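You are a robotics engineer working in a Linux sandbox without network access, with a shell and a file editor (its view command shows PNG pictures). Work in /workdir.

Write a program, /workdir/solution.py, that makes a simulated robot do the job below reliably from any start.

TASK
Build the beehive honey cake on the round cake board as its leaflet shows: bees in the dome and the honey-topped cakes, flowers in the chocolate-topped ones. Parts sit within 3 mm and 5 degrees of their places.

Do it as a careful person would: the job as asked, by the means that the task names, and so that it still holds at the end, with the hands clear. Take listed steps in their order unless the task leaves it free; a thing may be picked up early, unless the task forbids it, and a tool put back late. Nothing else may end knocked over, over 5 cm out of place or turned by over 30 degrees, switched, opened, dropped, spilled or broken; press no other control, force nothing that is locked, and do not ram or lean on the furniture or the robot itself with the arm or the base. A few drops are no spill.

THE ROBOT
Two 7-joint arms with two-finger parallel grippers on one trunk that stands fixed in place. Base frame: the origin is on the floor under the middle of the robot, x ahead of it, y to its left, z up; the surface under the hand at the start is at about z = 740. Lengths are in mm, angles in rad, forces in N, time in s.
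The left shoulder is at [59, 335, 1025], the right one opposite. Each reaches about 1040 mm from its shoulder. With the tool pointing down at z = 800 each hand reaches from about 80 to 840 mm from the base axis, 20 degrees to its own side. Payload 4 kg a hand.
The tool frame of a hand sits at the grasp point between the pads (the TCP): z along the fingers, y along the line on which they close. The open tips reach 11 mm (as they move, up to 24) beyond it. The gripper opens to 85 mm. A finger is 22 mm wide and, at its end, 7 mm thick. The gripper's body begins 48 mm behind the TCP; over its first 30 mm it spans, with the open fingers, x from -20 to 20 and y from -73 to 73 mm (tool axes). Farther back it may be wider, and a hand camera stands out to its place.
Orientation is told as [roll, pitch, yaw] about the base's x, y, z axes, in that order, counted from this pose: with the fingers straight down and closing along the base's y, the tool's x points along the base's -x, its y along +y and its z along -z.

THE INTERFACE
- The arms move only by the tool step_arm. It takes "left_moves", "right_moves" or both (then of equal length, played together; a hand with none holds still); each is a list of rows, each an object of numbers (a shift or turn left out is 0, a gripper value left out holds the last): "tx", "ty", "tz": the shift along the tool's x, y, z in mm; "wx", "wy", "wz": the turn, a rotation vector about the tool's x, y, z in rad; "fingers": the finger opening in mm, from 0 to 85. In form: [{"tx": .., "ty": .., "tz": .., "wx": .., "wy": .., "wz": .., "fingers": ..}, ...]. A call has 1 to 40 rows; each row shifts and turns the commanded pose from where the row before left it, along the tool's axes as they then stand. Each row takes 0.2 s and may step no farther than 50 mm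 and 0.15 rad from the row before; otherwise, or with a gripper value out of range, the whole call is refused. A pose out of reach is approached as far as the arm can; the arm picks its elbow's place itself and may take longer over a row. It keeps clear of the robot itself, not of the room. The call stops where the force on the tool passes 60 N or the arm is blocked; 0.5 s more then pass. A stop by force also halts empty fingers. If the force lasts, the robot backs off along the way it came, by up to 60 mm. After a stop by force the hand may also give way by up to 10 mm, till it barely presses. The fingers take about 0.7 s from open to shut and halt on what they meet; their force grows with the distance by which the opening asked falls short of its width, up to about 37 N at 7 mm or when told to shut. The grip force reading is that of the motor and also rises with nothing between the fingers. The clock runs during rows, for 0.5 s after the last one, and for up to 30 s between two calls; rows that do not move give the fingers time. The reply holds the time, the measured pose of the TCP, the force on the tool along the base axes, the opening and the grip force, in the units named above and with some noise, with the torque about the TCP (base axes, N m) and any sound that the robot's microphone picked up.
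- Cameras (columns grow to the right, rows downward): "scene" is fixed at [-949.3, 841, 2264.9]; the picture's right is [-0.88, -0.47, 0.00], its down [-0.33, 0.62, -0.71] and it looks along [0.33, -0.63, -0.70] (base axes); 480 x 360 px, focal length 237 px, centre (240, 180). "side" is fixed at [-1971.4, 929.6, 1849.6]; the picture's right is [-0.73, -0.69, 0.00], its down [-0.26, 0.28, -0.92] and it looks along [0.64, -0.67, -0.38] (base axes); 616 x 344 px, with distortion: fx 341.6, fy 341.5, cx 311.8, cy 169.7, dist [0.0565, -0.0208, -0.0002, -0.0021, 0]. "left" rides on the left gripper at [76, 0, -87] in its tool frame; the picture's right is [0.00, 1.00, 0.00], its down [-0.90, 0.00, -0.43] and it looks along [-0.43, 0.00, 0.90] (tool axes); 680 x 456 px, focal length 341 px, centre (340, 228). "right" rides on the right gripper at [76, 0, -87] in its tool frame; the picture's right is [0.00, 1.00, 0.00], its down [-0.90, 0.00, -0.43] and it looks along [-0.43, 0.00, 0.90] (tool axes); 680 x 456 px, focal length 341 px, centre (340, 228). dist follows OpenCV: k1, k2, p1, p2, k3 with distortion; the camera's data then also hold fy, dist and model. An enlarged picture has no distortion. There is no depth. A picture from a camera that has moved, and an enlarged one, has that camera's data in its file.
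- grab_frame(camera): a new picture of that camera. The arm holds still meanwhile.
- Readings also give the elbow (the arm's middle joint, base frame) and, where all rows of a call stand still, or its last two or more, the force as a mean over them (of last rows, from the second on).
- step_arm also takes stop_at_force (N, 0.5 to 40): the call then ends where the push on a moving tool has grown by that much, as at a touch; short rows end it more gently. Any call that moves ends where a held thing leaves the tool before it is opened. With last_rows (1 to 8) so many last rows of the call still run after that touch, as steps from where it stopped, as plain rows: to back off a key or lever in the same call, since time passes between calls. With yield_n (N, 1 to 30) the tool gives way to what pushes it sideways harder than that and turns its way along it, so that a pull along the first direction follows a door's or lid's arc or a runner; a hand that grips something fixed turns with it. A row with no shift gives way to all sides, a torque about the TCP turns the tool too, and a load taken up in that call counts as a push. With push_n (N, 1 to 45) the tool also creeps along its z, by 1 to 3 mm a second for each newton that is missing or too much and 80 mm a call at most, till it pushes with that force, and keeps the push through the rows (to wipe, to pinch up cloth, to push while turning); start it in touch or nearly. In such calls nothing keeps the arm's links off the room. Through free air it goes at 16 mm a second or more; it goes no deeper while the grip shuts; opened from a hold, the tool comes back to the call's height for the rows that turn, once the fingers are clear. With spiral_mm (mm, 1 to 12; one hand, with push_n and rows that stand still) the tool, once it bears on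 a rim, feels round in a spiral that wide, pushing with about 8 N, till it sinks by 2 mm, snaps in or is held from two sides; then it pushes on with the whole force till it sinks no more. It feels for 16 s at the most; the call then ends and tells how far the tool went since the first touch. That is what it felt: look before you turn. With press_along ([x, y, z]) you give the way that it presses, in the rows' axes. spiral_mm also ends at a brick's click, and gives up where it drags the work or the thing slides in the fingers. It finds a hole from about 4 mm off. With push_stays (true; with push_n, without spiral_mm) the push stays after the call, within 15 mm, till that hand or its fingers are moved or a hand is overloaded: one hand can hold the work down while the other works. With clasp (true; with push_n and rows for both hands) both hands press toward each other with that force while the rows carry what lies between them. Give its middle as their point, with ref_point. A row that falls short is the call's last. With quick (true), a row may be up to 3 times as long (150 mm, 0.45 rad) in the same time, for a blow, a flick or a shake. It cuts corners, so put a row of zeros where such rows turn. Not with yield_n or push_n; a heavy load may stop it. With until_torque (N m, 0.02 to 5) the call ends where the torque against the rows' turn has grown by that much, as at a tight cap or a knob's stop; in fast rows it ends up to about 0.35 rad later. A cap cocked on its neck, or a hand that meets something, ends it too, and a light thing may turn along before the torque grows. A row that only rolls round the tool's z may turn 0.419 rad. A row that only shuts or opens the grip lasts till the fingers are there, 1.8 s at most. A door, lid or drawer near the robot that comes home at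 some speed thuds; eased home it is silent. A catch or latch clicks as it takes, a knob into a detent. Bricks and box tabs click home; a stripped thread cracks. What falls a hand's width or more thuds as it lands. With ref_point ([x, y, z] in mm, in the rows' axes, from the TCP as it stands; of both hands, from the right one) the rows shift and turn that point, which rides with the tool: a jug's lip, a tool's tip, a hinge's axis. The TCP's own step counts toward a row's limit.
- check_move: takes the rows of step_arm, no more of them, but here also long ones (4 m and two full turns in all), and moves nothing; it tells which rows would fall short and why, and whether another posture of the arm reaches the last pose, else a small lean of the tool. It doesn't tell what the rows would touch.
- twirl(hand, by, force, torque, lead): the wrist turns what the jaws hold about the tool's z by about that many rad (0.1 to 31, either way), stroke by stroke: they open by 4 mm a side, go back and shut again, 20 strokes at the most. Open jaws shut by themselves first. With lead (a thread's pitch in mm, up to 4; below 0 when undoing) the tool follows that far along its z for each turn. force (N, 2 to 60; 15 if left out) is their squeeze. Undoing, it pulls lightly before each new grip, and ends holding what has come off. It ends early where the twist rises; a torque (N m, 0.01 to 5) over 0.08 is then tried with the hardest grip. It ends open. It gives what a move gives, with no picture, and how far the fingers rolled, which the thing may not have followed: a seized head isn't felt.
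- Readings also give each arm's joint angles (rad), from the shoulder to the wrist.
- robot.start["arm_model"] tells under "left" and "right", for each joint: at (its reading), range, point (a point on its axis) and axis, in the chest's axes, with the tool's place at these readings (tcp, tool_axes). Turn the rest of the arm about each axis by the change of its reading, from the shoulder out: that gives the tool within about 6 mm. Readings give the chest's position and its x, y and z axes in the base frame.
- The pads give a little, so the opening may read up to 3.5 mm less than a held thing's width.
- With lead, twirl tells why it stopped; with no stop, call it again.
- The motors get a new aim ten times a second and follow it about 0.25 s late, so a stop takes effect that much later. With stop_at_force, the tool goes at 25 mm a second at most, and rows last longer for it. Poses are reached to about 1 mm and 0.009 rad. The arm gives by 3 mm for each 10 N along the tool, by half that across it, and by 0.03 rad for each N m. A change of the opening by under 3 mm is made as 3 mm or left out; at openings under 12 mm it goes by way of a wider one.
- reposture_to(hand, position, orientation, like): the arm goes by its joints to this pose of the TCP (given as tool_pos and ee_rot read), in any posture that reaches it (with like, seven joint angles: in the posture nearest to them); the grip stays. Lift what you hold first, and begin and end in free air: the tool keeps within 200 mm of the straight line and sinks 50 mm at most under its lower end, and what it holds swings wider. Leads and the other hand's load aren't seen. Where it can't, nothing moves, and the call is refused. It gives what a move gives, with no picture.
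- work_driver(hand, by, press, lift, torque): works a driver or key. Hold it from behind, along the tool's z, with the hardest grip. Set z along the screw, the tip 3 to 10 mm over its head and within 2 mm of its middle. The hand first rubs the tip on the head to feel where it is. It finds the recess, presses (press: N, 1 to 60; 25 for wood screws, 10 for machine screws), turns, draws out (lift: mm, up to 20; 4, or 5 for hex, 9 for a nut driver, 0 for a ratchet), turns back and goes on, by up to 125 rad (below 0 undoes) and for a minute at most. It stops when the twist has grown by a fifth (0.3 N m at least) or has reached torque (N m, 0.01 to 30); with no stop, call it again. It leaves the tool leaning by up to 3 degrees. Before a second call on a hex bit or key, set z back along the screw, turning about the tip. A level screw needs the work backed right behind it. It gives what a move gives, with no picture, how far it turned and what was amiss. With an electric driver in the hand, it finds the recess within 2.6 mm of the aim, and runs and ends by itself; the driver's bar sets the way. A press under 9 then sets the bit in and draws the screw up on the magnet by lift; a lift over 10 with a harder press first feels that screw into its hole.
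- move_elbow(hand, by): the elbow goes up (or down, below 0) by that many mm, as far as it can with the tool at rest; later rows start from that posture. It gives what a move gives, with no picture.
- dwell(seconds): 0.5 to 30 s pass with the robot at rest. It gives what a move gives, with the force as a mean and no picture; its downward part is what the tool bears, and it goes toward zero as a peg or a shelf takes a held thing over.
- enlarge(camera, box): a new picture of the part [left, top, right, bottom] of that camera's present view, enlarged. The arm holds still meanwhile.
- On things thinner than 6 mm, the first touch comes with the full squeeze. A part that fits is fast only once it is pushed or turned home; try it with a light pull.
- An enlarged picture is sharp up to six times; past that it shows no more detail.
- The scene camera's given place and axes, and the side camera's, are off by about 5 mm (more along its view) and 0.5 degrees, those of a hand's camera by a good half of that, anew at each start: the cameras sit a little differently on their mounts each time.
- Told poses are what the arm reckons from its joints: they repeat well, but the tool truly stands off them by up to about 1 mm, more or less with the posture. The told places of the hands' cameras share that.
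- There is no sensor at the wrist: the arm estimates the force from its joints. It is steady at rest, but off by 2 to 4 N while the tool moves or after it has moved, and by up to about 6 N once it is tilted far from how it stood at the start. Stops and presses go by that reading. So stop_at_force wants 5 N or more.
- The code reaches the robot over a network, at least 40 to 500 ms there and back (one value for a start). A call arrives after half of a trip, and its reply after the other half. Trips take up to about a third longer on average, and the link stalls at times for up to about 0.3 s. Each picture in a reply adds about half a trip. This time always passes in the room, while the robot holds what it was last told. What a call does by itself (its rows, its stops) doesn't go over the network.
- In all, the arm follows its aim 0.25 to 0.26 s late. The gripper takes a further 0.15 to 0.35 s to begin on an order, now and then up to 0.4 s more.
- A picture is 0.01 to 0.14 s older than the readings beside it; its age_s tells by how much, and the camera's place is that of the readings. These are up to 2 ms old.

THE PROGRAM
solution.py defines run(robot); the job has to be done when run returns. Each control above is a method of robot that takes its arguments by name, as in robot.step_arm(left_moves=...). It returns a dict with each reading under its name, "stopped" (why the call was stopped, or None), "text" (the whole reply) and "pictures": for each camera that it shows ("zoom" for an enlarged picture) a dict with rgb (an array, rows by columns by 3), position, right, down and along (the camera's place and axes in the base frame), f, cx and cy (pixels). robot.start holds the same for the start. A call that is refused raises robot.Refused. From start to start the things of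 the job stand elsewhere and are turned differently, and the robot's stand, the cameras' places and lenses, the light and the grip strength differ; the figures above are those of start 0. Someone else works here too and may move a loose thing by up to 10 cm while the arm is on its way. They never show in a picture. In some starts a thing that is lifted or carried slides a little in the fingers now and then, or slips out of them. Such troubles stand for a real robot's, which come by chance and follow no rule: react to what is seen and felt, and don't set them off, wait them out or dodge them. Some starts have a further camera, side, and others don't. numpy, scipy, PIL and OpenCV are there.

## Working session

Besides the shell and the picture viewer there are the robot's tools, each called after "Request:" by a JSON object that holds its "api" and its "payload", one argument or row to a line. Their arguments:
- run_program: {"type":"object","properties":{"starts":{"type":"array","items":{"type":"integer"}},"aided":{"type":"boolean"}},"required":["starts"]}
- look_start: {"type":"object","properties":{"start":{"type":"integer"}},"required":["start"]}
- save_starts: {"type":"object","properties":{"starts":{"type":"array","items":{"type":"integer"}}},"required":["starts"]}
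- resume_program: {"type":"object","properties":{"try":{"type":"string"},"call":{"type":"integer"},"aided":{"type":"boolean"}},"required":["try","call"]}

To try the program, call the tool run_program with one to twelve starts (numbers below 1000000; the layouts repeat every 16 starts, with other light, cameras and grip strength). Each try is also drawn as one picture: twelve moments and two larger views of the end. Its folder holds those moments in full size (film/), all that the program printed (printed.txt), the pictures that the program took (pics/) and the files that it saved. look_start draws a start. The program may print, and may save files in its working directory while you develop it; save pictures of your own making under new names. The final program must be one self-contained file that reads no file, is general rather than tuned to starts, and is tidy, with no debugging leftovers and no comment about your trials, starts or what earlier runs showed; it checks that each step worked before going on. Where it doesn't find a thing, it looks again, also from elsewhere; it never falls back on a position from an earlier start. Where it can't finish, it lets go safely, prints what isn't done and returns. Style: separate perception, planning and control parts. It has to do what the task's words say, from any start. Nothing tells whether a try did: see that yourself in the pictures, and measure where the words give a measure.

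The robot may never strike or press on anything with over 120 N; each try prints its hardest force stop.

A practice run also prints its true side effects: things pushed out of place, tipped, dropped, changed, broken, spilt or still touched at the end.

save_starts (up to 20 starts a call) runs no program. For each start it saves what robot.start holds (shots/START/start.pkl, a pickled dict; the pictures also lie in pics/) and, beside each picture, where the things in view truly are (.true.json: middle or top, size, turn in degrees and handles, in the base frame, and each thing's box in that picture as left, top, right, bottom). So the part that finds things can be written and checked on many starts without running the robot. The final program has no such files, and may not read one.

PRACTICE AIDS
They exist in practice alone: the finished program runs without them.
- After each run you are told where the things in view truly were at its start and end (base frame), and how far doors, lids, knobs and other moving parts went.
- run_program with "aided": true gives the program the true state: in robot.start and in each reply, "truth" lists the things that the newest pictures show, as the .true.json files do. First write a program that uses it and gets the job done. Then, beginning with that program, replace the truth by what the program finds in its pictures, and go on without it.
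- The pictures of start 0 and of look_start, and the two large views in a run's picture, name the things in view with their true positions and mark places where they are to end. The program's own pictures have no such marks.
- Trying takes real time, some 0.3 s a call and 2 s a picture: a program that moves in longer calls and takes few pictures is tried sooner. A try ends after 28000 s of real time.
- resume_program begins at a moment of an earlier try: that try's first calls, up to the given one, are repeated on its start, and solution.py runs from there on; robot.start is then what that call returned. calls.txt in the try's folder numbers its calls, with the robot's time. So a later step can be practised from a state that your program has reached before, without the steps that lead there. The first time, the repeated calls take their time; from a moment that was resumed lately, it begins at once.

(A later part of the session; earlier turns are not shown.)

```bash
cd /workdir && cat src/25_detect.py src/27_track.py
```

```text
LIKELY, SURE, EXACT = 0.48, 0.7, 0.85        # grades of a fit's quality
CELL = 12.0


def resting(kind):
    """The stiffness of a guess at a thing that rests on a known surface."""
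    tilt = 0.06 if kind.tip else 0.003
    return slack((5, 5, 0.5), (tilt, tilt, 0.3 if kind.folds and kind is not DOORWAY else 1e-3))


def unbound(kind, pose):
    """The stiffness of a guess at a thing that may lean on anything."""
    return slack((8, 8, 8), (0.3, 0.3, 0.3 if kind.folds and kind is not DOORWAY else 1e-3),
                 pose[:3, :3])


def settled(kind, pose, z):
    """A measured pose made to rest at that height, and level if a cake's, where it nearly does."""
    if abs(pose[2, 3] - z) > 2 or not kind.tip and tilt_of(pose) > 2 * DEGREE:
        return pose
    return frame((*pose[:2, 3], z), pose[:3, :3] if kind.tip else spin(yaw_of(pose) * Z))


def overlap(first, second):
    """Whether two things would take up the same room."""
    return any(one.kind.shape.distance(one.pose, other.hull.mean(0)) < 2
               for one, other in ((first, second), (second, first)))


def overhead(view, tone, z, grain):
    """One tone of the view laid out on a level grid: its origin, the tone and what is seen."""
    size = int(2.6 * (view.eye[2] - z) / grain)
    origin = np.array([*(view.eye[:2] - size * grain / 2), z])
    to_picture = view.lens @ view.pose[:3, :3].T @ np.c_[grain * X, grain * Y, origin - view.eye]
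    blur = max(0.3, 0.6 * grain * view.focal / (view.eye[2] - z))
    laid, seen = (cv2.warpPerspective(image, to_picture, (size, size),
                                      flags=cv2.WARP_INVERSE_MAP | cv2.INTER_LINEAR)
                  for image in (cv2.GaussianBlur(view.tones[..., tone], (0, 0), blur), view.clear))
    return origin, laid / TONE_STEPS[tone], cv2.erode(seen, np.ones((5, 5), np.uint8))


def spot(view, kind, floor):
    """Where the view shows something like the kind's cue: (score, level pose on the floor)."""
    grain, cue = np.clip(kind.radius / 16, 2, 5), kind.cue
    origin, tone, seen = overhead(view, cue.tone, floor + cue.centre[2], grain)
    slopes = np.dstack(np.gradient(np.float32(tone), axis=(1, 0)))
    slopes *= (seen / (np.hypot(slopes[..., 0], slopes[..., 1]) + 0.2))[..., None]
    points, tangents, falling, _ = cue.outline(1e4 * Z)
    normals = np.cross(tangents, Z)
    normals *= np.sign((normals * falling).sum(1, keepdims=True)) / len(points)
    half = int(norm(points[:, :2], axis=1).max() / grain) + 2
    yaws, scores = around(90)[:45] if kind is RACK else [0.0], []
    for yaw in yaws:
        stencil, turn = np.zeros((2 * half + 1, 2 * half + 1, 2), np.float32), spin(yaw * Z).T[:, :2]
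        columns, rows = (points @ turn / grain + half).round().astype(int).T
        np.add.at(stencil, (rows, columns), -normals @ turn)
        scores.append(sum(cv2.filter2D(slopes[..., i], -1, stencil[..., i]) for i in (0, 1)))
    score, best = np.max(scores, axis=0), np.argmax(scores, axis=0)
    peaks = (score > 0.25) & (score == cv2.dilate(score, np.ones((half + 3,) * 2)))
    return [(score[row, column], level((*(origin[:2] + grain * np.array([column, row])), floor),
                                       yaws[best[row, column]]))
            for row, column in np.argwhere(peaks)]


def coloured_like(view, kind, place):
    """Whether the inside of the kind's cue at this place has the colour of its kind."""
    if kind in (BOARD, RACK):
        return True
    radii = np.linspace(kind.bore + 2, 0.8 * kind.radius, 4)
    inside = apply(place, lathe(*((radius, kind.cue.centre[2]) for radius in radii), sides=16))
    red, green, blue = np.log(sample(view.rgb, view.project(inside)[None])[0] / view.grey).T
    if kind is FLOWER:
        return np.mean((red - green > 0.08) & (green - blue < 0.06)) > 0.2
    if kind is BEE:
        return np.mean((red - green < 0.25) & (green - blue > 0.2)) > 0.2
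    if kind is CHOCOLATE:
        return np.mean((red - green > 0.08) & (red - blue < 0.75) & (red < 0.25)) > 0.5
    if kind in LAYERS:
        return np.mean((red - green < 0.2) & (abs(red - blue - 0.17) < 0.33) & (green > -0.2)) > 0.7
    return np.mean((red - green > 0.1) & (green - blue > 0.2) & (red > -0.1)) > 0.6


def fit_cue(view, views, kind, place, known):
    """Fits a kind's shape where one view shows its cue, then to the nearest views."""
    middle, poses = apply(place, kind.cue.centre), [place @ rest for rest in kind.rests]
    if kind.tip:
        poses = [frame(view.at_height(middle, pose[2, 3]), pose[:3, :3]) for pose in poses]
    guess = Thing(kind, poses[0])
    fit = locate(view.screened(guess, known), kind.shape, poses, 4 + kind.radius / 12,
                 resting(kind), keep=3 if kind.tip else 1)
    if fit.quality < LIKELY - 0.1 or fit.seen < 0.5:
        return fit._replace(quality=0.0)
    views = (other.screened(guess, known) for other in
             sorted(views, key=lambda other: norm(other.eye - middle) / other.focal))
    views = list(itertools.islice(
        (other for other in views if other.trace(kind.shape, fit.pose)[4] > 0.5), 4))
    fit = refine(views or [view], kind.shape, fit.pose, resting(kind), radii=(3, 2, 1.5))
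    z = min((pose[2, 3] for pose in poses), key=lambda z: abs(z - fit.pose[2, 3]))
    return fit._replace(pose=settled(kind, fit.pose, z))


def detect(views, kinds, known=(), floor=TABLE):
    """The things of these kinds that rest on the floor, besides the known ones, and no more of
    a kind than the kit has."""
    rated, sure = [], list(known)

    def fits_among(thing, things):
        return (sum(other.kind is thing.kind for other in things) < thing.kind.count
                and not any(overlap(thing, other) for other in things))

    for kind in kinds:
        cues = [(score, place, view) for view in views for score, place in spot(view, kind, floor)]
        tried = []
        for _, place, view in sorted(cues, key=lambda cue: -cue[0]):
            if (len(tried) < 3 * kind.count + 4 and coloured_like(view, kind, place)
                    and sum(norm(place[:3, 3] - other) < 15 for other in tried) < 2
                    and fits_among(Thing(kind, place @ kind.rests[0]), sure)):
                tried.append(place[:3, 3])
                fit = fit_cue(view, views, kind, place, sure)
                rated.append((fit.quality, Thing(kind, fit.pose)))
                if fit.quality > SURE and fits_among(rated[-1][1], sure):
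                    sure.append(rated[-1][1])
    found = []
    for quality, thing in sorted(rated, key=lambda entry: -entry[0] - entry[1].kind.radius / 400):
        if quality > LIKELY and fits_among(thing, [*known, *found]):
            found.append(thing)
    return found


def stereo_points(first, second, things):
    """Points on whatever two views, a short step to the picture's right apart, show besides
    the known things."""
    if apply(inv(first.pose), second.eye)[0] < 0:
        first, second = second, first
    right = unit(second.eye - first.eye)
    down = unit(np.cross(first.pose[:3, 2], right))
    axes, span = np.c_[right, down, np.cross(right, down)], 128
    lens = first.lens + span * np.outer(X, Z)
    layers = []
    for view in (first, second):
        open_part = view.clear.copy()
        for thing in things:
            if (view.pixel_size(thing.hull) * view.focal > 20).all():
                view.blank(open_part, thing.hull)
        to_picture = view.lens @ view.pose[:3, :3].T @ axes @ inv(lens)
        grey = np.uint8(np.clip(110 * view.rgb[..., 1] / view.grey, 0, 255))
        layers.append([cv2.warpPerspective(image, to_picture, tuple(view.size + (span, 0)),
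                                           flags=cv2.WARP_INVERSE_MAP | cv2.INTER_LINEAR)
                       for image in (grey, cv2.erode(open_part, np.ones((13, 13), np.uint8),
                                                     borderValue=0))])
    (left_grey, left_open), (right_grey, right_open) = layers
    matcher = cv2.StereoSGBM_create(0, span, 7, P1=400, P2=2400, disp12MaxDiff=1,
                                    uniquenessRatio=15, speckleWindowSize=150, speckleRange=1)
    disparity = matcher.compute(left_grey, right_grey) / 16
    edgy = abs(cv2.Sobel(cv2.blur(left_grey, (3, 3)), cv2.CV_32F, 1, 0)) > 40
    rows, columns = np.nonzero(edgy & (left_open > 0) & (disparity > 8))
    shifts = disparity[rows, columns]
    matches = (columns - shifts).round().astype(int)
    alike = abs(left_grey[rows, columns].astype(int) - right_grey[rows, matches]) < 25
    rays = np.c_[columns, rows, np.ones(len(rows))] @ (axes @ inv(lens)).T
    points = first.eye + rays * (first.focal * norm(second.eye - first.eye) / shifts)[:, None]
    points = points[alike & (right_open[rows, matches] > 0) & (points[:, 2] > TABLE + CELL / 2)]
    for thing in things:
        points = points[thing.kind.shape.distance(thing.pose, points) > 14]
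    return points


def pillars(points):
    """The tops of upright pillars, one to a cell of the table, that cover well-attested points."""
    cells, counts = np.unique(np.floor((points - TABLE * Z) / CELL + 0.5), axis=0, return_counts=True)
    cells = cells[(counts >= 6) & (cells[:, 2] >= 1)][::-1]
    tops = cells[np.unique(cells[:, :2], axis=0, return_index=True)[1]]
    return tops * CELL + TABLE * Z



def leeway(thing):
    """The stiffness of a guess at a known thing, by what it rests on."""
    if not thing.in_hole:
        is_level = thing.kind.tip or tilt_of(thing.pose) < 2 * DEGREE
        return resting(thing.kind) if is_level else unbound(thing.kind, thing.pose)
    at_mouth = np.eye(6)
    at_mouth[:3, 3:] = np.cross(np.eye(3), thing.base.top - thing.position).T
    return at_mouth.T @ slack((0.7, 0.7, 0.5), (0.015, 0.015, 0.3)) @ at_mouth


def any_lie(view, kind, point):
    """The best fit of a thing whose middle is near the point, however it is turned."""
    spacing = 0.5 if kind.tip else 0.3
    spins = around(round(12 / kind.folds)) / kind.folds if kind.folds and kind is not DOORWAY else [0]
    turns = [spin(tilt * way) @ spin(yaw * Z) for tilt in np.arange(0, 2.2 if kind.tip else 1.7, spacing)
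             for way in heading(around(max(1, round(TAU * np.sin(tilt) / spacing)))) for yaw in spins]
    poses = [frame(point - turn @ kind.middle, turn) for turn in turns]
    return locate(view, kind.shape, poses, 8 + kind.radius / 3, slack((8,) * 3, (0.3,) * 3), keep=8)


def track(view, thing, things, earlier=()):
    """Fits a thing near where it is believed to be, in this view and any earlier ones that
    agree with it. Gives None if it isn't there."""
    kind, view, guess = thing.kind, view.screened(thing, things), thing.pose

    def readings():
        """Fits with their shape and stiffness, from the likeliest story to the least likely."""
        shape, tied, free = kind.shape, leeway(thing), unbound(kind, guess)
        yield refine([view], shape, guess, tied), shape, tied
        if thing.pinch is not None and not kind.tip:
            shape = shape.pinched(thing.pinch, 0.03)
        yield locate(view, shape, [guess], 10, tied), shape, tied
        if kind.tip or kind.folds > 2 and kind is not BOARD:
            turned = [frame(thing.position, spin(yaw * Z) @ guess[:3, :3])
                      for yaw in around(24)[:24 // kind.folds + 1]]
            yield locate(view, shape, turned, 8, tied, keep=3), shape, tied
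        if kind not in (BOARD, RACK):
            yield refine([view], shape, guess, free, (6, 4, 3, 2, 1.5, 1, 0.7)), shape, free
            if fit.quality < SURE:
                yield any_lie(view, kind, apply(guess, kind.middle)), kind.shape, free

    fit = None
    for reading in readings():
        if not fit or reading[0].quality > fit.quality + 0.06:
            fit, shape, stiffness = reading
        if fit.quality > EXACT:
            break
    if fit.quality < (LIKELY if kind is BOARD else LIKELY + 0.1) or fit.seen < 0.15:
        return None
    if earlier:
        joint = refine([view, *earlier], shape, fit.pose, stiffness, radii=(1.5, 1.2, 0.8, 0.7))
        fit = joint if joint.quality > fit.quality - 0.12 else fit
    return fit._replace(pose=settled(kind, fit.pose, guess[2, 3]))


def sightings(view, thing, others):
    """Poses at which the view may show a lost thing: on the table or on something near."""
    kind, below = thing.kind, [other for other in others if other.kind.radius > 15 and
                               flat_distance(other.position, thing.position) < other.kind.radius + 60]
    for floor in sorted({TABLE, *(round(other.top[2]) for other in below if kind is not BOARD)}):
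        bases = [other for other in below if round(other.top[2]) == floor]
        for found in detect([view], [kind], [other for other in others if other.top[2] > floor + 8
                                             or other.kind is kind], floor):
            if not bases or any(flat_distance(base.position, found.position) < base.kind.radius
                                for base in bases):
                keeps_yaw = not kind.folds or kind is DOORWAY
                yield level(found.position, yaw_of(thing.pose)) if keeps_yaw else found.pose
    for cake in below:
        if kind.tip and cake.kind in (HONEY, CHOCOLATE, DOME) and all(
                other.base is not cake for other in others):
            fit = track(view, Thing(kind, level(cake.top + kind.seat * Z), cake), others)
            if fit:
                yield fit.pose


def track_held(view, kind, held):
    """The fit, in the tool frame, of a part last held at that pose; None if it isn't seen."""
    shape, pose = kind.shape.pinched(inv(held), 0.0 if kind.tip else 0.08), view.tool @ held
    stiffness = slack((1.5, 0.3, 0.7), (0.02, 0.06, 0.03), view.tool[:3, :3])
    if not kind.folds or kind is DOORWAY:
        stiffness = stiffness + slack((1e3,) * 3, (1e3, 1e3, 1e-3), pose[:3, :3])
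    fit = refine([view], shape, pose, stiffness, (3, 2.5, 1.5, 1.0, 0.7, 0.7))
    if fit.quality < EXACT:
        pivot = view.tool @ frame(held[:3, 3] if kind.tip else (fingertip(view.gap) - 5) * Z)
        slid = [shifted(pivot @ frame(rotation=spin(turn * Y)) @ inv(pivot) @ pose, -sink * Z)
                for sink in (0, 3, 6) for turn in np.arange(-5, 6) * (0.25 if kind.tip else 0.1)]
        other = locate(view, shape, slid, 8, stiffness / 9, keep=4)
        fit = other if other.quality > fit.quality + 0.05 else fit
    return fit._replace(pose=inv(view.tool) @ fit.pose) if fit.quality > LIKELY else None


def doorway_darkness(view, ring):
    """For each degree round a ring, how much duller its side is there than to either side of
    it, as at the doorway; NaN where the view doesn't show that."""
    ways = heading(around(360))
    side = ring.position + 59 * ways + np.linspace(6, 11, 6)[:, None, None] * Z
    orange = sample(view.tones, view.project(side))[..., ORANGE].mean(0) / view.grey
    shown = ((unit(view.eye - side[3]) * ways).sum(1) > 0.17) & view.shows(side[3])
    orange = np.where(shown, orange, np.nan)
    before, door, after = (np.mean([np.roll(orange, -step) for step in range(*span)], axis=0)
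                           for span in ((-15, -8), (-8, 9), (9, 16)))
    return ((before + after) / 2 - door) / (np.maximum(before, after) + 0.05)
```

```bash
cd /workdir && cat src/30_arm_model.py src/32_world.py src/34_steps.py
```

```text
# ======================================================================================
# Planning
# ======================================================================================


class Linkage:
    """An arm's joints and links, from the robot's own model of them."""

    home = np.array([-0.65, 0.12, 0, 1.72, 0, 1.3, 0])   # at rest to the side, the elbow up

    def __init__(self, model, chest):
        self.zero, self.limits = np.array(model["at"]), np.array(model["range"])
        self.points, self.axes = apply(chest, model["point"]), unit(model["axis"]) @ chest[:3, :3].T
        self.tool = chest @ frame(model["tcp"], np.array(model["tool_axes"]).T)
        self.shoulder = self.points[1]
        chain = np.vstack([self.points[[1, 3, 5]], self.tool[:3, 3]])
        self.upper, self.fore, self.hand = norm(np.diff(chain, axis=0), axis=1)

    def forward(self, joints):
        """The tool's pose at these joint angles, and the Jacobian (m and rad)."""
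        moved, axes, points = np.eye(4), [], []
        for axis, point, angle in zip(self.axes, self.points, joints - self.zero):
            axes.append(moved[:3, :3] @ axis)
            points.append(apply(moved, point))
            turn = spin(angle * axis)
            moved = moved @ frame(point - turn @ point, turn)
        tool = moved @ self.tool
        return tool, np.c_[np.cross(axes, tool[:3, 3] - points) / 1000, axes].T

    def follow(self, joints, poses, margin):
        """The joint angles after the tool has passed these poses, or None if a joint would
        come nearer to its limit than the margin."""
        margin = min(margin, self.play(joints) - 0.05)
        for pose in poses:
            before = joints
            for _ in range(2):
                tool, rates = self.forward(joints)
                error = np.r_[(pose[:3, 3] - tool[:3, 3]) / 1000, spin_vector(pose @ inv(tool))]
                joints = joints + rates.T @ np.linalg.solve(rates @ rates.T + 1e-5 * np.eye(6), error)
            if self.play(joints) < margin or norm(joints - before) > 1:
                return None
        return joints

    def play(self, joints):
        """How far the joints are from their limits, and the elbow and the wrist from straight."""
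        return min(*(joints - self.limits[:, 0]), *(self.limits[:, 1] - joints),
                   joints[3] - 0.1, joints[5] - 0.05)

    def strain(self, tools):
        """How awkward these tool poses are with the elbow up: 0 at ease, infinite out of reach."""
        span = tools[..., :3, 3] - self.hand * tools[..., :3, 2] - self.shoulder
        length, along = norm(span, axis=-1, keepdims=True), unit(span)
        foot = (self.upper ** 2 - self.fore ** 2 + length ** 2) / (2 * length)
        up = unit(Z - along * along[..., 2:])
        forearm = unit(span - foot * along - up * np.sqrt(np.maximum(self.upper ** 2 - foot ** 2, 0)))
        x, y, z = np.einsum("...i,...ij->j...", forearm, tools[..., :3, :3])
        hinges = (unit(np.cross(forearm, tools[..., :3, 2])) * np.cross(up, along)).sum(-1)
        stretch = length[..., 0] / (self.upper + self.fore)
        terms = [(stretch, (0.4, 0.5, 0.9, 0.96, 0.982), (1.5, 0, 0, 0.5, 1.5)),
                 (np.arctan2(np.hypot(x, y), z), (0.3, 0.7, 1.6, 1.85), (1.5, 0, 0, 1.5)),
                 (abs(np.arctan2(y, x)), (0, 2.0, 2.7), (0, 0.2, 1.5)),
                 (hinges, (-0.7, 0, 1.01), (1, 0, 0)),
                 (span[..., 0], (130, 200, 1000), (1, 0, 0))]
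        return sum(np.interp(*term, left=np.inf, right=np.inf) for term in terms)


def placed(poses, balls):
    """Balls given in a moving frame, at these poses of it."""
    poses = np.asarray(poses)
    centres = balls[..., :3] @ poses[..., :3, :3].swapaxes(-1, -2) + poses[..., None, :3, 3]
    return np.concatenate([centres, np.broadcast_to(balls[..., 3:], centres[..., :1].shape)], -1)


def headroom(balls):
    """How high over the table each set of balls is."""
    return (balls[..., 2] - balls[..., 3]).min(-1) - TABLE


class World:
    """What stands on the table: the things of the kit, and pillars round everything else."""

    AMPLE = 30.0             # more room than this is not told apart

    def __init__(self):
        self.things = []
        self.set_clutter([])

    def set_clutter(self, tops):
        cells = [(x, y, z) for x, y, top in tops for z in np.arange(top, TABLE - CELL / 2, -CELL)]
        self.clutter = cKDTree(np.reshape(cells, (-1, 3)))

    def all_of(self, kind):
        return [thing for thing in self.things if thing.kind is kind]

    def resting_on(self, base):
        return [thing for thing in self.things if thing.base is base]

    def besides(self, thing):
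        return [other for other in self.things if other is not thing]

    def under(self, thing):
        """The highest thing that lies beneath this one's middle; None for the table."""
        middle = apply(thing.pose, thing.kind.middle)
        below = [other for other in self.besides(thing)
                 if other.top[2] < middle[2] and not self.bears(thing, other)
                 and other.kind.shape.distance(other.pose, (*middle[:2], other.top[2] - 10)) < 0]
        return max(below, key=lambda other: other.top[2], default=None)

    def bears(self, base, thing):
        return thing.base is not None and (thing.base is base or self.bears(base, thing.base))

    def taking_up(self, part, site):
        """The other things that lie where the part is to go."""
        return [thing for thing in self.resting_on(site.base) if thing is not part
                and flat_distance(thing.position, site.poses[0][:3, 3])
                < thing.kind.radius + part.kind.radius + 4]

    def loose_near(self, part):
        """The parts on the table that may be in a hand's way to this one, the nearest first."""
        apart = {other: flat_distance(other.position, part.position) - other.kind.radius
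                 for other in self.besides(part) if other.kind not in (BOARD, RACK) and not other.base}
        return sorted((other for other in apart if apart[other] < 90 + part.kind.radius), key=apart.get)

    def forget(self, thing):
        for load in self.resting_on(thing):
            self.forget(load)
        self.things.remove(thing)

    def correct(self, thing, pose):
        """Takes a new measurement of a thing; what it carries goes along."""
        for load in self.resting_on(thing):
            self.correct(load, pose @ inv(thing.pose) @ load.pose)
        thing.pose = pose

    def room(self, balls, without=()):
        """The least room that each set of balls has; the table doesn't count."""
        if balls.size > 200_000:
            return np.concatenate([self.room(half, without) for half in np.array_split(balls, 2)])
        points, radii = balls[..., :3].reshape(-1, 3), balls[..., 3].ravel()
        apart = self.clutter.query(points, distance_upper_bound=radii.max(initial=0) + 40)[0]
        apart -= 0.6 * CELL
        for thing in self.things:
            if thing not in without:
                low, high, pad = thing.hull.min(0), thing.hull.max(0), radii[:, None] + self.AMPLE
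                near = ((points > low - pad) & (points < high + pad)).all(1)
                apart[near] = np.minimum(apart[near],
                                         thing.kind.shape.distance(thing.pose, points[near]))
        return np.minimum(apart - radii, self.AMPLE).reshape(balls.shape[:-1]).min(-1)

    def room_around(self, part):
        return self.room(np.r_[part.position, 20][None], [part])

    def free_spots(self, part, count):
        """Roomy points of the table, well apart, as near as may be to where both arms reach."""
        points = corners(range(380, 701, 20), range(-400, 461, 20), (TABLE,))
        room = self.room(np.c_[points + 10 * Z, np.full(len(points), part.kind.radius + 25)][:, None],
                         [part])
        spots = []
        for index in np.argsort(flat_distance(points, (520, 0)) - 15 * room):
            if room[index] > 0 and all(norm(points[index] - spot) > 140 for spot in spots):
                spots.append(points[index])
        return spots[:count]


def ways(start, goal, stride=35.0):
    """Paths from one tool pose to another that go up, across and down; low ones come first."""
    middle = (start[:3, 3] + goal[:3, 3]) / 2
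    detours = itertools.product((0, 35, 70, 110, 160, 220, 290), (0, 120, 240))
    for rise, back in sorted(detours, key=lambda detour: detour[0] + detour[1] / 2):
        cruise = min(start[2, 3], goal[2, 3]) + rise
        first, last = (shifted(pose, max(0, cruise - pose[2, 3]) * Z) for pose in (start, goal))
        via = np.r_[middle[0] - back, middle[1], (first[2, 3] + last[2, 3]) / 2]
        up = glide(start, first, stride) + [first] if cruise > start[2, 3] else []
        down = [last] + glide(last, goal, stride) if cruise > goal[2, 3] else []
        for across in sorted((glide(first, last, stride, turns, via) for turns in (0, 1, -1)),
                             key=len)[:2]:
            yield up + across + down


def route(world, linkage, joints, start, goal, balls, without=(), margin=0.05):
    """A free path that the arm can follow, and the joint angles at its end; or None."""
    ends = placed([start, goal], balls)
    at_ends = np.minimum(world.room(ends, without), headroom(ends)) - 2
    for path in ways(start, goal):
        swept = placed(path, balls)
        away = flat_distance(swept[:, None, 0], ends[:, 0])
        needed = np.minimum(20, (at_ends + 0.2 * away).min(1))
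        if (np.minimum(world.room(swept, without), headroom(swept)) >= needed).all():
            end = linkage.follow(joints, path, margin)
            if end is not None:
                return path, end
    return None


def viewpoints(world, arm, target, eyes):
    """Tool poses that show the target from one of the eyes, as (cost, pose); the best first."""
    forward = unit((target - arm.linkage.shoulder) * (1, 1, 0))
    turns = [spin(lean * np.cross(forward, Z)) @ spin(yaw * Z) @ POINTING_DOWN
             for lean in (-0.2, 0, 0.3, 0.6, 0.85) for yaw in around(16)]
    tools = np.array([frame(eye - turn @ arm.camera.mount[:3, 3], turn)
                      for eye in eyes for turn in turns])
    right, down, along = (inv(tools @ arm.camera.mount) @ np.r_[target, 1]).T[:3]
    aside = np.maximum(abs(right) / 0.7, abs(down + 0.25 * along) / 0.25) / np.maximum(along, 1)
    balls = placed(tools, hand_balls(FULL_GAP))
    free = (aside < 1) & (np.minimum(world.room(balls), headroom(balls)) > 22)
    costs = np.where(free, arm.linkage.strain(tools) + aside, np.inf)
    costs += np.repeat(np.arange(len(eyes)), len(turns)) * 0.3
    return [(costs[index], tools[index]) for index in np.argsort(costs)[:6] if costs[index] < np.inf]


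LEANS = np.array([0, 15, 26, 35, 42, 48, 55, 62]) * DEGREE
FINGER_PLAY = 4.0            # room between an open finger and the part
PAD_LIFT = 1.4               # least height of the pads over what the part rests on
HOVER = 50.0                 # height from which the hand comes straight down
STEP_COST = 3.0              # what one more transfer counts for against awkwardness

Pinch = namedtuple("Pinch", "centre axis width spread cost")
Grasp = namedtuple("Grasp", "tool width cost")
Step = namedtuple("Step", "arm grasp site pose cost")


@dataclass(eq=False)
class Site:
    """Poses in which a part can rest at one spot, measured from the anchor. A topper may be
    let go that high over its seat, to slide down its hole."""
    poses: list
    base: Thing = None
    anchor: Thing = None
    drop: float = 0.0
    cost: float = 0.0

    @property
    def floor(self):
        return TABLE if self.base is None else self.base.top[2]


def hole_site(kind, cake, yaws, cost=0.0):
    poses = [level(cake.top + kind.seat * Z, yaw) for yaw in yaws]
    return Site(poses, cake, cake, kind.tip - kind.seat - 6 if cake.kind is not DOME else 2, cost)


def goal_site(place, board):
    yaws = yaw_of(board.pose) + place.kind.yaws
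    if place.kind.tip:
        return hole_site(place.kind, place.below.part, yaws)
    return Site([level(apply(board.pose, place.point), yaw) for yaw in yaws],
                place.below.part if place.below else board, board)


def holder_sites(world, part):
    """The holes of the placed cakes in which a topper can stand to be taken anew."""
    own = HONEY if part.kind is BEE else CHOCOLATE
    return [hole_site(part.kind, cake, around(24), 2.0 * (cake.kind is not own))
            for cake in world.all_of(HONEY) + world.all_of(CHOCOLATE)
            if part.kind.tip and cake.base and set(world.resting_on(cake)) <= {part}]


def table_sites(world, part):
    """Free spots where a part can be laid down, turned, to be taken anew."""
    stable = [rest for rest in part.kind.rests if not part.kind.tip or rest[2, 2] < 0.8]
    rest = max(stable, key=lambda rest: rest[2, :3] @ part.pose[2, :3])
    return [Site([level(spot, yaw) @ rest for yaw in around(16)])
            for spot in world.free_spots(part, 3)]


def pinches(kind, pose):
    """The level lines along which the fingers can close on a part."""
    sideways = pose[:3, 0] if abs(pose[2, 2]) > 0.8 else np.cross(Z, pose[:3, 2])
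    first, waist = np.arctan2(sideways[1], sideways[0]), apply(pose, kind.waist * Z)
    if kind.tip:
        cloud = apply(pose, kind.shape.cloud)
        for axis in heading(first + around(20)[:10]):
            along = cloud @ axis
            near, far = (cloud[abs(along - end) < 0.3].mean(0) for end in (min(along), max(along)))
            spread, width = norm(np.cross(far - near, axis)) / 2, np.ptp(along)
            yield Pinch((near + far) / 2, axis, width, spread,
                        0.4 * spread + 0.25 * flat_distance((near + far) / 2, pose[:3, 3]))
    elif 2 * kind.radius > FULL_GAP:
        inner = np.sqrt(kind.bore ** 2 - 11 ** 2)
        for axis in heading(first + around(24)):
            if kind is not DOORWAY or axis @ pose[:3, 1] > -0.9:
                yield Pinch(waist + (kind.radius + inner) / 2 * axis, axis, kind.radius - inner, 0, 0)
    else:
        for axis in heading(first + kind.yaws[:len(kind.yaws) // 2]):
            yield Pinch(waist, axis, 2 * kind.radius, 0, 0)


def grasps_of(kind, pose, floor):
    """Ways to hold a part that rests so: the tool's pose in the part's frame, for each pinch
    and each lean of the tool about the closing line."""
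    back, by_wall = inv(pose), 2 * kind.radius > FULL_GAP
    for pinch in pinches(kind, pose):
        bite = min(kind.bite, pinch.centre[2] - floor - PAD_LIFT - 0.1)
        for axis, lean in itertools.product((pinch.axis, -pinch.axis), np.r_[LEANS, -LEANS[1:]]):
            if lean and pinch.spread > 3.5 or by_wall and abs(lean) > 0.8:
                continue
            turn = spin(lean * axis) @ np.c_[np.cross(Z, axis), axis, -Z]
            sine, cosine = abs(np.sin(lean)), np.cos(lean)
            depth = max(bite / (sine + cosine), (bite - 11 * sine) / cosine)
            if lean:
                offsets = [(np.sign(-turn[2, 0]) * (11 - (bite - depth * cosine) / sine), 0)]
            else:
                offsets = [(share * (9.5 - pinch.spread), abs(share))
                           for share in ((0, -0.5, 0.5, -1, 1) if kind.tip else (0,))]
            for offset, cost in offsets:
                point = pinch.centre - turn @ (offset, 0, fingertip(pinch.width) - depth)
                yield Grasp(back @ frame(point, turn), pinch.width,
                            pinch.cost + cost + abs(lean) * (3 if by_wall else 1))


def efforts(world, arms, part, site, grasps):
    """The costs of taking the part from a site and of putting it there, by arm, pose and grasp."""
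    widths = np.array([grasp.width for grasp in grasps])
    tools = np.array(site.poses)[:, None] @ np.array([grasp.tool for grasp in grasps])
    drops = np.maximum(site.floor + PAD_LIFT - pad_bottom(tools, widths), 0)
    tools[..., 2, 3] += drops
    hovering = tools.copy()
    hovering[..., 2, 3] += HOVER
    costs = np.array([arm.linkage.strain(tools) + arm.linkage.strain(hovering) for arm in arms]) / 2
    costs[:, (drops > site.drop + 0.6) | (tools[..., 2, 2] > -0.4)] = np.inf
    tried = np.nonzero(np.isfinite(costs).any(0))
    gaps, which = np.unique(np.minimum(widths + 2 * FINGER_PLAY, FULL_GAP).round(), return_inverse=True)
    pads, bodies = (placed(tools[tried], np.array([balls(gap) for gap in gaps])[which[tried[1]]])
                    for balls in (pad_balls, body_balls))
    room = np.min([world.room(pads, [part, site.base]), world.room(bodies, [part]) - 2,
                   headroom(bodies) - 2], axis=0)
    sight = unit(tools[tried][:, :3, :3] @ (-76, 0, 107))
    costs[:, tried[0], tried[1]] += (np.interp(room, (0.3, 2, 5, 10, 20), (5, 3, 1.2, 0.3, 0), np.inf)
                                     + np.interp(-sight[:, 2], (0, 0.2, 0.7), (3, 0.8, 0)))
    return np.where(drops > 0.6, np.inf, costs), costs + 0.12 * drops + site.cost


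def ranked_steps(world, arms, part, goals, stops, grip=None):
    """The next transfer of a part that is to reach one of the goal sites, perhaps by way of the
    stops, in the order of the whole chain's cost. The grip is (arm, grasp) if it is held."""
    kind, sites = part.kind, [*goals, *stops]
    grasps = [grip[1]] if grip else list(grasps_of(kind, part.pose, part.floor))
    if grip:
        opening = np.array([[0 if arm is grip[0] else np.inf] for arm in arms])
    else:
        opening = efforts(world, arms, part, Site([part.pose], part.base), grasps)[0][:, 0]
    possible = np.isfinite(opening).any(0)
    grasps, opening = list(itertools.compress(grasps, possible)), opening[:, possible]
    if not grasps:
        return []
    for site in {tuple(site.poses[0][2, :3].round(1)): site for site in stops}.values():
        grasps += grasps_of(kind, site.poses[0], site.floor)
    takes, puts = (np.concatenate(costs, axis=1) for costs in
                   zip(*(efforts(world, arms, part, site, grasps) for site in sites)))
    puts += [grasp.cost for grasp in grasps]
    targets = [(site, pose) for site in sites for pose in site.poses]
    remaining = np.array([0 if site in goals else np.inf for site, _ in targets])
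    for _ in range(3):
        onward = (puts + remaining[:, None]).min(1, keepdims=True)
        remaining = np.minimum(remaining, STEP_COST + (takes + onward).min((0, 2)))
    totals = opening[:, None] + (puts + remaining[:, None])[..., :opening.shape[1]]
    best = zip(*np.unravel_index(np.argsort(totals, axis=None)[:400], totals.shape))
    return [Step(arms[a], grasps[g], *targets[t], totals[a, t, g])
            for a, t, g in best if totals[a, t, g] < np.inf]


def laden_balls(kind, grasp):
    """Balls that cover the hand and the part in it."""
    load = apply(inv(grasp.tool), kind.shape.hull.vertices)
    return np.vstack([hand_balls(grasp.width), np.c_[load, np.ones(len(load))]])


def letting_go(site, pose, grasp):
    """The tool's pose when it lets a part go over that pose, with the pads clear of the floor."""
    tool = pose @ grasp.tool
    return shifted(tool, max(0.5, site.floor + PAD_LIFT - pad_bottom(tool, grasp.width)) * Z)


def workable(world, part, step, held):
    """Whether the arm's joints can go through the whole transfer."""
    arm, grasp, joints, start = step.arm, step.grasp, step.arm.joints, step.arm.aim
    legs = [(part.pose @ grasp.tool, hand_balls(grasp.width + 2 * FINGER_PLAY)),
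            (letting_go(step.site, step.pose, grasp), laden_balls(part.kind, grasp))]
    for tool, balls in legs[held:]:
        hover = shifted(tool, HOVER * Z)
        found = route(world, arm.linkage, joints, start, hover, balls, [part], 0.05 if held else 0.12)
        if not found or arm.linkage.follow(found[1], glide(hover, tool, 20), 0.05) is None:
            return False
        joints, start = found[1], hover
    return True


def plan_step(world, arms, part, goals, grip=None, made=(), failed=()):
    """The best workable transfer toward the goals, or None. Stops are only weighed if going
    straight is awkward. Further stops after those made, and grasps like those that failed,
    come last."""
    def cost(step):
        alike = sum(norm(spin_vector(inv(other.grasp.tool) @ step.grasp.tool)) < 0.3 for other in failed)
        return step.cost + 1.5 * alike + len(made) * (step.site not in goals) + 0.4 * step.arm.at_home

    holders, best = holder_sites(world, part), None
    for stops, enough in (([], 1), (holders, 2), (holders + table_sites(world, part), 0)):
        steps = sorted(ranked_steps(world, arms, part, goals, stops, grip), key=cost)
        best = next((step for step in steps[:12] + steps[12::12] if (not best or cost(step) < cost(best))
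                     and workable(world, part, step, grip is not None)), best)
        if best and cost(best) < enough * (STEP_COST + 1):
            break
    return best


def misplacement(place, board):
    """How far (mm) and by what angle a place's part is off it; a topper, off its cake's hole."""
    kind, part = place.kind, place.part
    local = inv(board.pose) @ part.pose
    twist = wrap(yaw_of(local), TAU / kind.folds) if kind.folds else 0.0
    wanted = apply(goal_site(place, board).poses[0], kind.middle)
    return norm(apply(part.pose, kind.middle) - wanted), np.hypot(tilt_of(local), twist)
```

```bash
cd /workdir && cat src/40_control.py src/44_hands.py
```

```text
# ======================================================================================
# Control
# ======================================================================================

TOUCH = 7.0                  # force at which a careful move stops
LEAST_GRIP = 1.2             # grip force below which nothing is safely held
FINGER_STEP = 3.05           # the least change of the opening that the fingers make


class Mishap(Exception):
    """Something did not go as planned; the job looks again and plans anew."""


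class Lost(Mishap):
    """A thing isn't where it was believed to be, and is marked to be searched for."""

    def __init__(self, thing):
        super().__init__(f"the {thing.kind.name} isn't where it was")
        thing.lost = True


class Arm:
    """One arm with its gripper and camera. Both arms share one dict of the latest readings."""

    def __init__(self, robot, side, readings):
        self.robot, self.side, self.readings = robot, side, readings
        chest = frame(readings["chest position"], np.array(readings["chest axes"]).T)
        self.linkage = Linkage(readings["arm_model"][side], chest)
        self.home = self.linkage.forward(self.linkage.home)[0]
        self.aim = self.pose
        self.camera = Camera(robot.grab_frame(camera=side)["pictures"][side], self.pose)

    def read(self, name):
        return np.array(self.readings[f"{self.side}_{name}"], float)

    @property
    def pose(self):
        turn = Rotation.from_euler("xyz", self.read("ee_rot")).as_matrix()
        return frame(self.read("tool_pos"), turn @ POINTING_DOWN)

    @property
    def joints(self):
        return self.read("joint angles")

    @property
    def gap(self):
        return float(self.read("finger_gap"))

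    @property
    def grip_force(self):
        return float(self.read("grip_force"))

    @property
    def at_home(self):
        return norm(self.aim[:3, 3] - self.home[:3, 3]) < 20

    def call(self, control, **arguments):
        try:
            reply = getattr(self.robot, control)(**arguments)
        except self.robot.Refused as refusal:
            self.aim = self.pose
            raise Mishap(f"a move was refused: {refusal}") from refusal
        self.readings.update(reply)
        if reply["stopped"] or "commanded pose is now" in reply["text"]:
            self.aim = self.pose
            raise Mishap(reply["stopped"] or "the arm fell short")

    def follow(self, poses, gap=None, **options):
        """Moves through the poses, one a row, and lets the arm come to rest. Rows are relative,
        so the aim is then drawn half way to where the arm is; the next move makes up for that."""
        rows = []
        for pose in poses:
            step, self.aim = inv(self.aim) @ pose, pose
            rows.append(dict(zip(("tx", "ty", "tz", "wx", "wy", "wz"),
                                 map(float, (*step[:3, 3], *spin_vector(step))))))
        rows += [{}, {}]
        if gap is not None:
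            rows[0]["fingers"] = float(min(gap, FULL_GAP))
        for first in range(0, len(rows), 40):
            self.call("step_arm", **{f"{self.side}_moves": rows[first:first + 40]}, **options)
        self.aim = shifted(self.aim, self.offset(self.aim) / 2)

    def offset(self, goal):
        """How the fingertips stand off their place at that pose."""
        return apply(self.pose, fingertip(0) * Z) - apply(goal, fingertip(0) * Z)

    def move(self, goal, stride=12.0):
        self.follow(glide(self.aim, goal, stride))

    def align(self, goal, within):
        """Creeps up to a pose nearby until the fingertips are that close to it sideways."""
        for _ in range(3):
            if (norm(self.offset(goal)[:2]) > within or abs(self.offset(goal)[2]) > 2
                    or norm(spin_vector(inv(goal) @ self.aim)) > 0.01):
                self.move(goal)

    def lower_to(self, z):
        """Goes straight down, the last stretch slowly, and stops at any touch."""
        goal = shifted(self.aim, (z - self.aim[2, 3]) * Z)
        near = shifted(goal, min(6, self.aim[2, 3] - z) * Z)
        self.follow(glide(self.aim, near, 3.5) + glide(near, goal, 2.1), stop_at_force=TOUCH)

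    def rise(self, height):
        near = shifted(self.aim, 8 * Z)
        self.follow(glide(self.aim, near, 4.1) + glide(near, shifted(self.aim, height * Z), 15))

    def set_gap(self, *gaps):
        rows = [{"fingers": float(min(gap, FULL_GAP))} for gap in gaps]
        self.call("step_arm", **{f"{self.side}_moves": rows})

    def grip(self, gap):
        """Closes to that opening in short steps, and by one more if the grip is slack.
        Tells whether something is held."""
        self.set_gap(*(gap + FINGER_STEP * np.arange(2, -1, -1)))
        if self.grip_force < LEAST_GRIP:
            self.set_gap(gap - FINGER_STEP)
        return self.grip_force > LEAST_GRIP

    def go_home(self):
        """Goes by the joints to the resting posture; the hand has to be in free air."""
        if abs(self.joints - self.linkage.home).max() > 0.3 or not self.at_home:
            angles = Rotation.from_matrix(self.home[:3, :3] @ POINTING_DOWN).as_euler("xyz")
            self.call("reposture_to", hand=self.side, position=self.home[:3, 3].tolist(),
                      orientation=angles.tolist(), like=self.linkage.home.tolist())
            self.aim = self.home

    def look(self, points=None, margin=12.0):
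        """A new view: the whole picture, or the part that shows these points."""
        if points is None:
            picture = self.robot.grab_frame(camera=self.side)["pictures"][self.side]
        else:
            box = self.camera.box_around(self.pose, points, margin)
            picture = self.robot.enlarge(camera=self.side, box=box)["pictures"]["zoom"]
        return View(picture, self.camera, self.pose, self.gap)

    def look_at_pads(self):
        return [self.look(apply(self.pose, pad.vertices), 5) for pad in pad_shape(self.gap).pieces]


class Hands:
    """Both arms in the world that they know. One works while the other rests at its side."""

    def __init__(self, robot):
        readings = dict(robot.start)
        self.arms = [Arm(robot, side, readings) for side in ("right", "left")]
        self.world = World()
        self.active = self.arms[0]
        self.load = self.grasp = None        # what the active arm holds, and how
        self.way_out = None                  # the height at which it is clear of the parts again

    def travel(self, arm, goal, gap=None):
        if arm is not self.active:
            self.park()
            self.active = arm
        if self.load:
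            balls = laden_balls(self.load.kind, self.grasp)
        else:
            balls = np.vstack([hand_balls(arm.gap), hand_balls(arm.gap if gap is None else gap)])
        found = route(self.world, arm.linkage, arm.joints, arm.aim, goal, balls, [self.load])
        if not found:
            raise Mishap("the arm has no free way")
        arm.follow(found[0], gap)
        if gap is not None and abs(arm.gap - min(gap, FULL_GAP)) > 3:
            arm.set_gap(gap)

    def park(self):
        arm = self.active
        if not arm.at_home:
            try:
                self.travel(arm, arm.home)
            except Mishap:
                back = unit(arm.home[:3, 3] - arm.aim[:3, 3]) * (100, 100, 0)
                arm.move(shifted(arm.aim, back + (arm.home[2, 3] - arm.aim[2, 3]) * Z))
        arm.go_home()

    def back_off(self):
        """Comes straight up from among the parts."""
        arm = self.active
        if self.way_out is not None and self.way_out > arm.aim[2, 3] + 8:
            arm.rise(self.way_out - arm.aim[2, 3])
        self.way_out = None

    def go_and_look(self, target, eyes, points=None, margin=12.0):
        """A view of the target from one of the eyes, the earlier ones preferred."""
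        options = [(cost + (arm is not self.active), tool, arm) for arm in self.arms
                   for cost, tool in viewpoints(self.world, arm, target, eyes)]
        for _, tool, arm in sorted(options, key=lambda option: option[0]):
            if route(self.world, arm.linkage, arm.joints, arm.aim, tool, hand_balls(arm.gap)):
                self.travel(arm, tool)
                return arm.look(points, margin)
        raise Mishap("there is no place to look from")

    def measure(self, view, thing, earlier=()):
        """Brings a thing's pose up to date from a view. Tells whether the view shows it."""
        fit = track(view, thing, self.world.things, earlier)
        if fit:
            self.world.correct(thing, fit.pose)
        return fit is not None

    def take(self, part, step):
        """Comes down on the part, looking twice on the way, grips it and lifts it."""
        arm, grasp, planned = step.arm, step.grasp, part.pose
        tool, views = planned @ grasp.tool, []
        self.travel(arm, shifted(tool, HOVER * Z), grasp.width + 2 * FINGER_PLAY)
        self.way_out = arm.aim[2, 3]
        clear = part.hull[:, 2].max() + 6 - pad_bottom(tool, grasp.width)
        for _ in range(2):
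            view = arm.look(part.hull, 16)
            if not self.measure(view, part, views):
                raise Lost(part)
            views.append(view.screened(part, self.world.things))
            shift, turn = part.position - planned[:3, 3], spin_vector(part.pose @ inv(planned))
            if norm(shift) > 8 or norm(turn) > 0.3:
                raise Mishap("it lies otherwise than it seemed")
            tool = frame(planned[:3, 3] + shift * (1, 1, 0),
                         spin(turn * Z) @ planned[:3, :3]) @ grasp.tool
            arm.align(shifted(tool, clear * Z), 1.5 if len(views) == 1 else 0.8)
        arm.lower_to(tool[2, 3])
        if not arm.grip(grasp.width - (1.5 if part.kind.tip else max(3.6, grasp.width / 10))):
            arm.set_gap(grasp.width + 2 * FINGER_PLAY)
            raise Mishap("the fingers closed on nothing")
        held = inv(arm.pose) @ part.pose
        held[1, 3] = (inv(tool) @ part.pose)[1, 3]
        self.load, self.grasp = part, grasp._replace(tool=inv(held))
        part.base, part.studied, part.pinch = None, False, inv(held)
        self.back_off()

    def load_hull(self):
        return apply(self.active.pose @ inv(self.grasp.tool), self.load.kind.shape.hull.vertices)

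    def check_load(self, view):
        """Measures how the part sits in the fingers, where it may have slid."""
        part = self.load
        fit = track_held(view, part.kind, inv(self.grasp.tool))
        if not fit:
            if self.active.grip_force > LEAST_GRIP / 2:
                self.lay_down()
            else:
                self.let_go()
            raise Lost(part)
        part.pose, self.grasp = view.tool @ fit.pose, self.grasp._replace(tool=inv(fit.pose))

    def let_go(self):
        self.load.pose, self.load = self.active.pose @ inv(self.grasp.tool), None
        self.active.set_gap(self.grasp.width + 2 * FINGER_PLAY)

    def put(self, step):
        """Brings the held part over its site, looks at both twice, lowers it and lets go."""
        arm, part, site = self.active, self.load, step.site
        anchor, kind = site.anchor, part.kind
        planned = anchor.pose if anchor else np.eye(4)

        def target():
            moved = anchor.pose @ inv(planned) if anchor else np.eye(4)
            turn = yaw_of(moved) if anchor and anchor.kind is BOARD else 0.0
            return frame(apply(moved, step.pose[:3, 3]), spin(turn * Z) @ step.pose[:3, :3])

        self.travel(arm, shifted(letting_go(site, target(), self.grasp), HOVER * Z))
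        self.way_out, views = arm.aim[2, 3], []
        for _ in range(2):
            view = arm.look(np.vstack([self.load_hull(), *([anchor.hull] if anchor else [])]), 8)
            self.check_load(view)
            if anchor and not self.measure(view, anchor, views) and not views:
                raise Lost(anchor)
            views.append(view.screened(anchor or part, map(copy.copy, self.world.besides(anchor))))
            pose = target()
            poised = shifted(pose @ self.grasp.tool, (max(kind.tip - kind.seat, POCKET_DEPTH) + 4) * Z)
            arm.align(poised, 1.5 if len(views) == 1 else 0.5)
        arm.lower_to(letting_go(site, pose, self.grasp)[2, 3])
        self.let_go()
        part.pose, part.base = pose, site.base
        self.back_off()
        if not self.measure(arm.look(part.hull, 16), part):
            raise Lost(part)

    def lay_down(self):
        """Lays the held part on a free spot of the table, however it sits in the fingers."""
        arm, part, hull = self.active, self.load, self.load_hull()
        lowest = min(hull[:, 2].min(), pad_bottom(arm.pose, arm.gap)) - PAD_LIFT
        hovers = [shifted(arm.aim, spot - (*hull.mean(0)[:2], lowest - HOVER))
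                  for spot in self.world.free_spots(part, 6)]
        down = arm.aim[2, 3] + TABLE - lowest
        for hover in sorted(hovers, key=arm.linkage.strain):
            with suppress(Mishap):
                self.travel(arm, hover)
                break
        self.way_out, part.lost = arm.aim[2, 3], True
        with suppress(Mishap):
            arm.lower_to(down)
        self.let_go()
        self.back_off()
```

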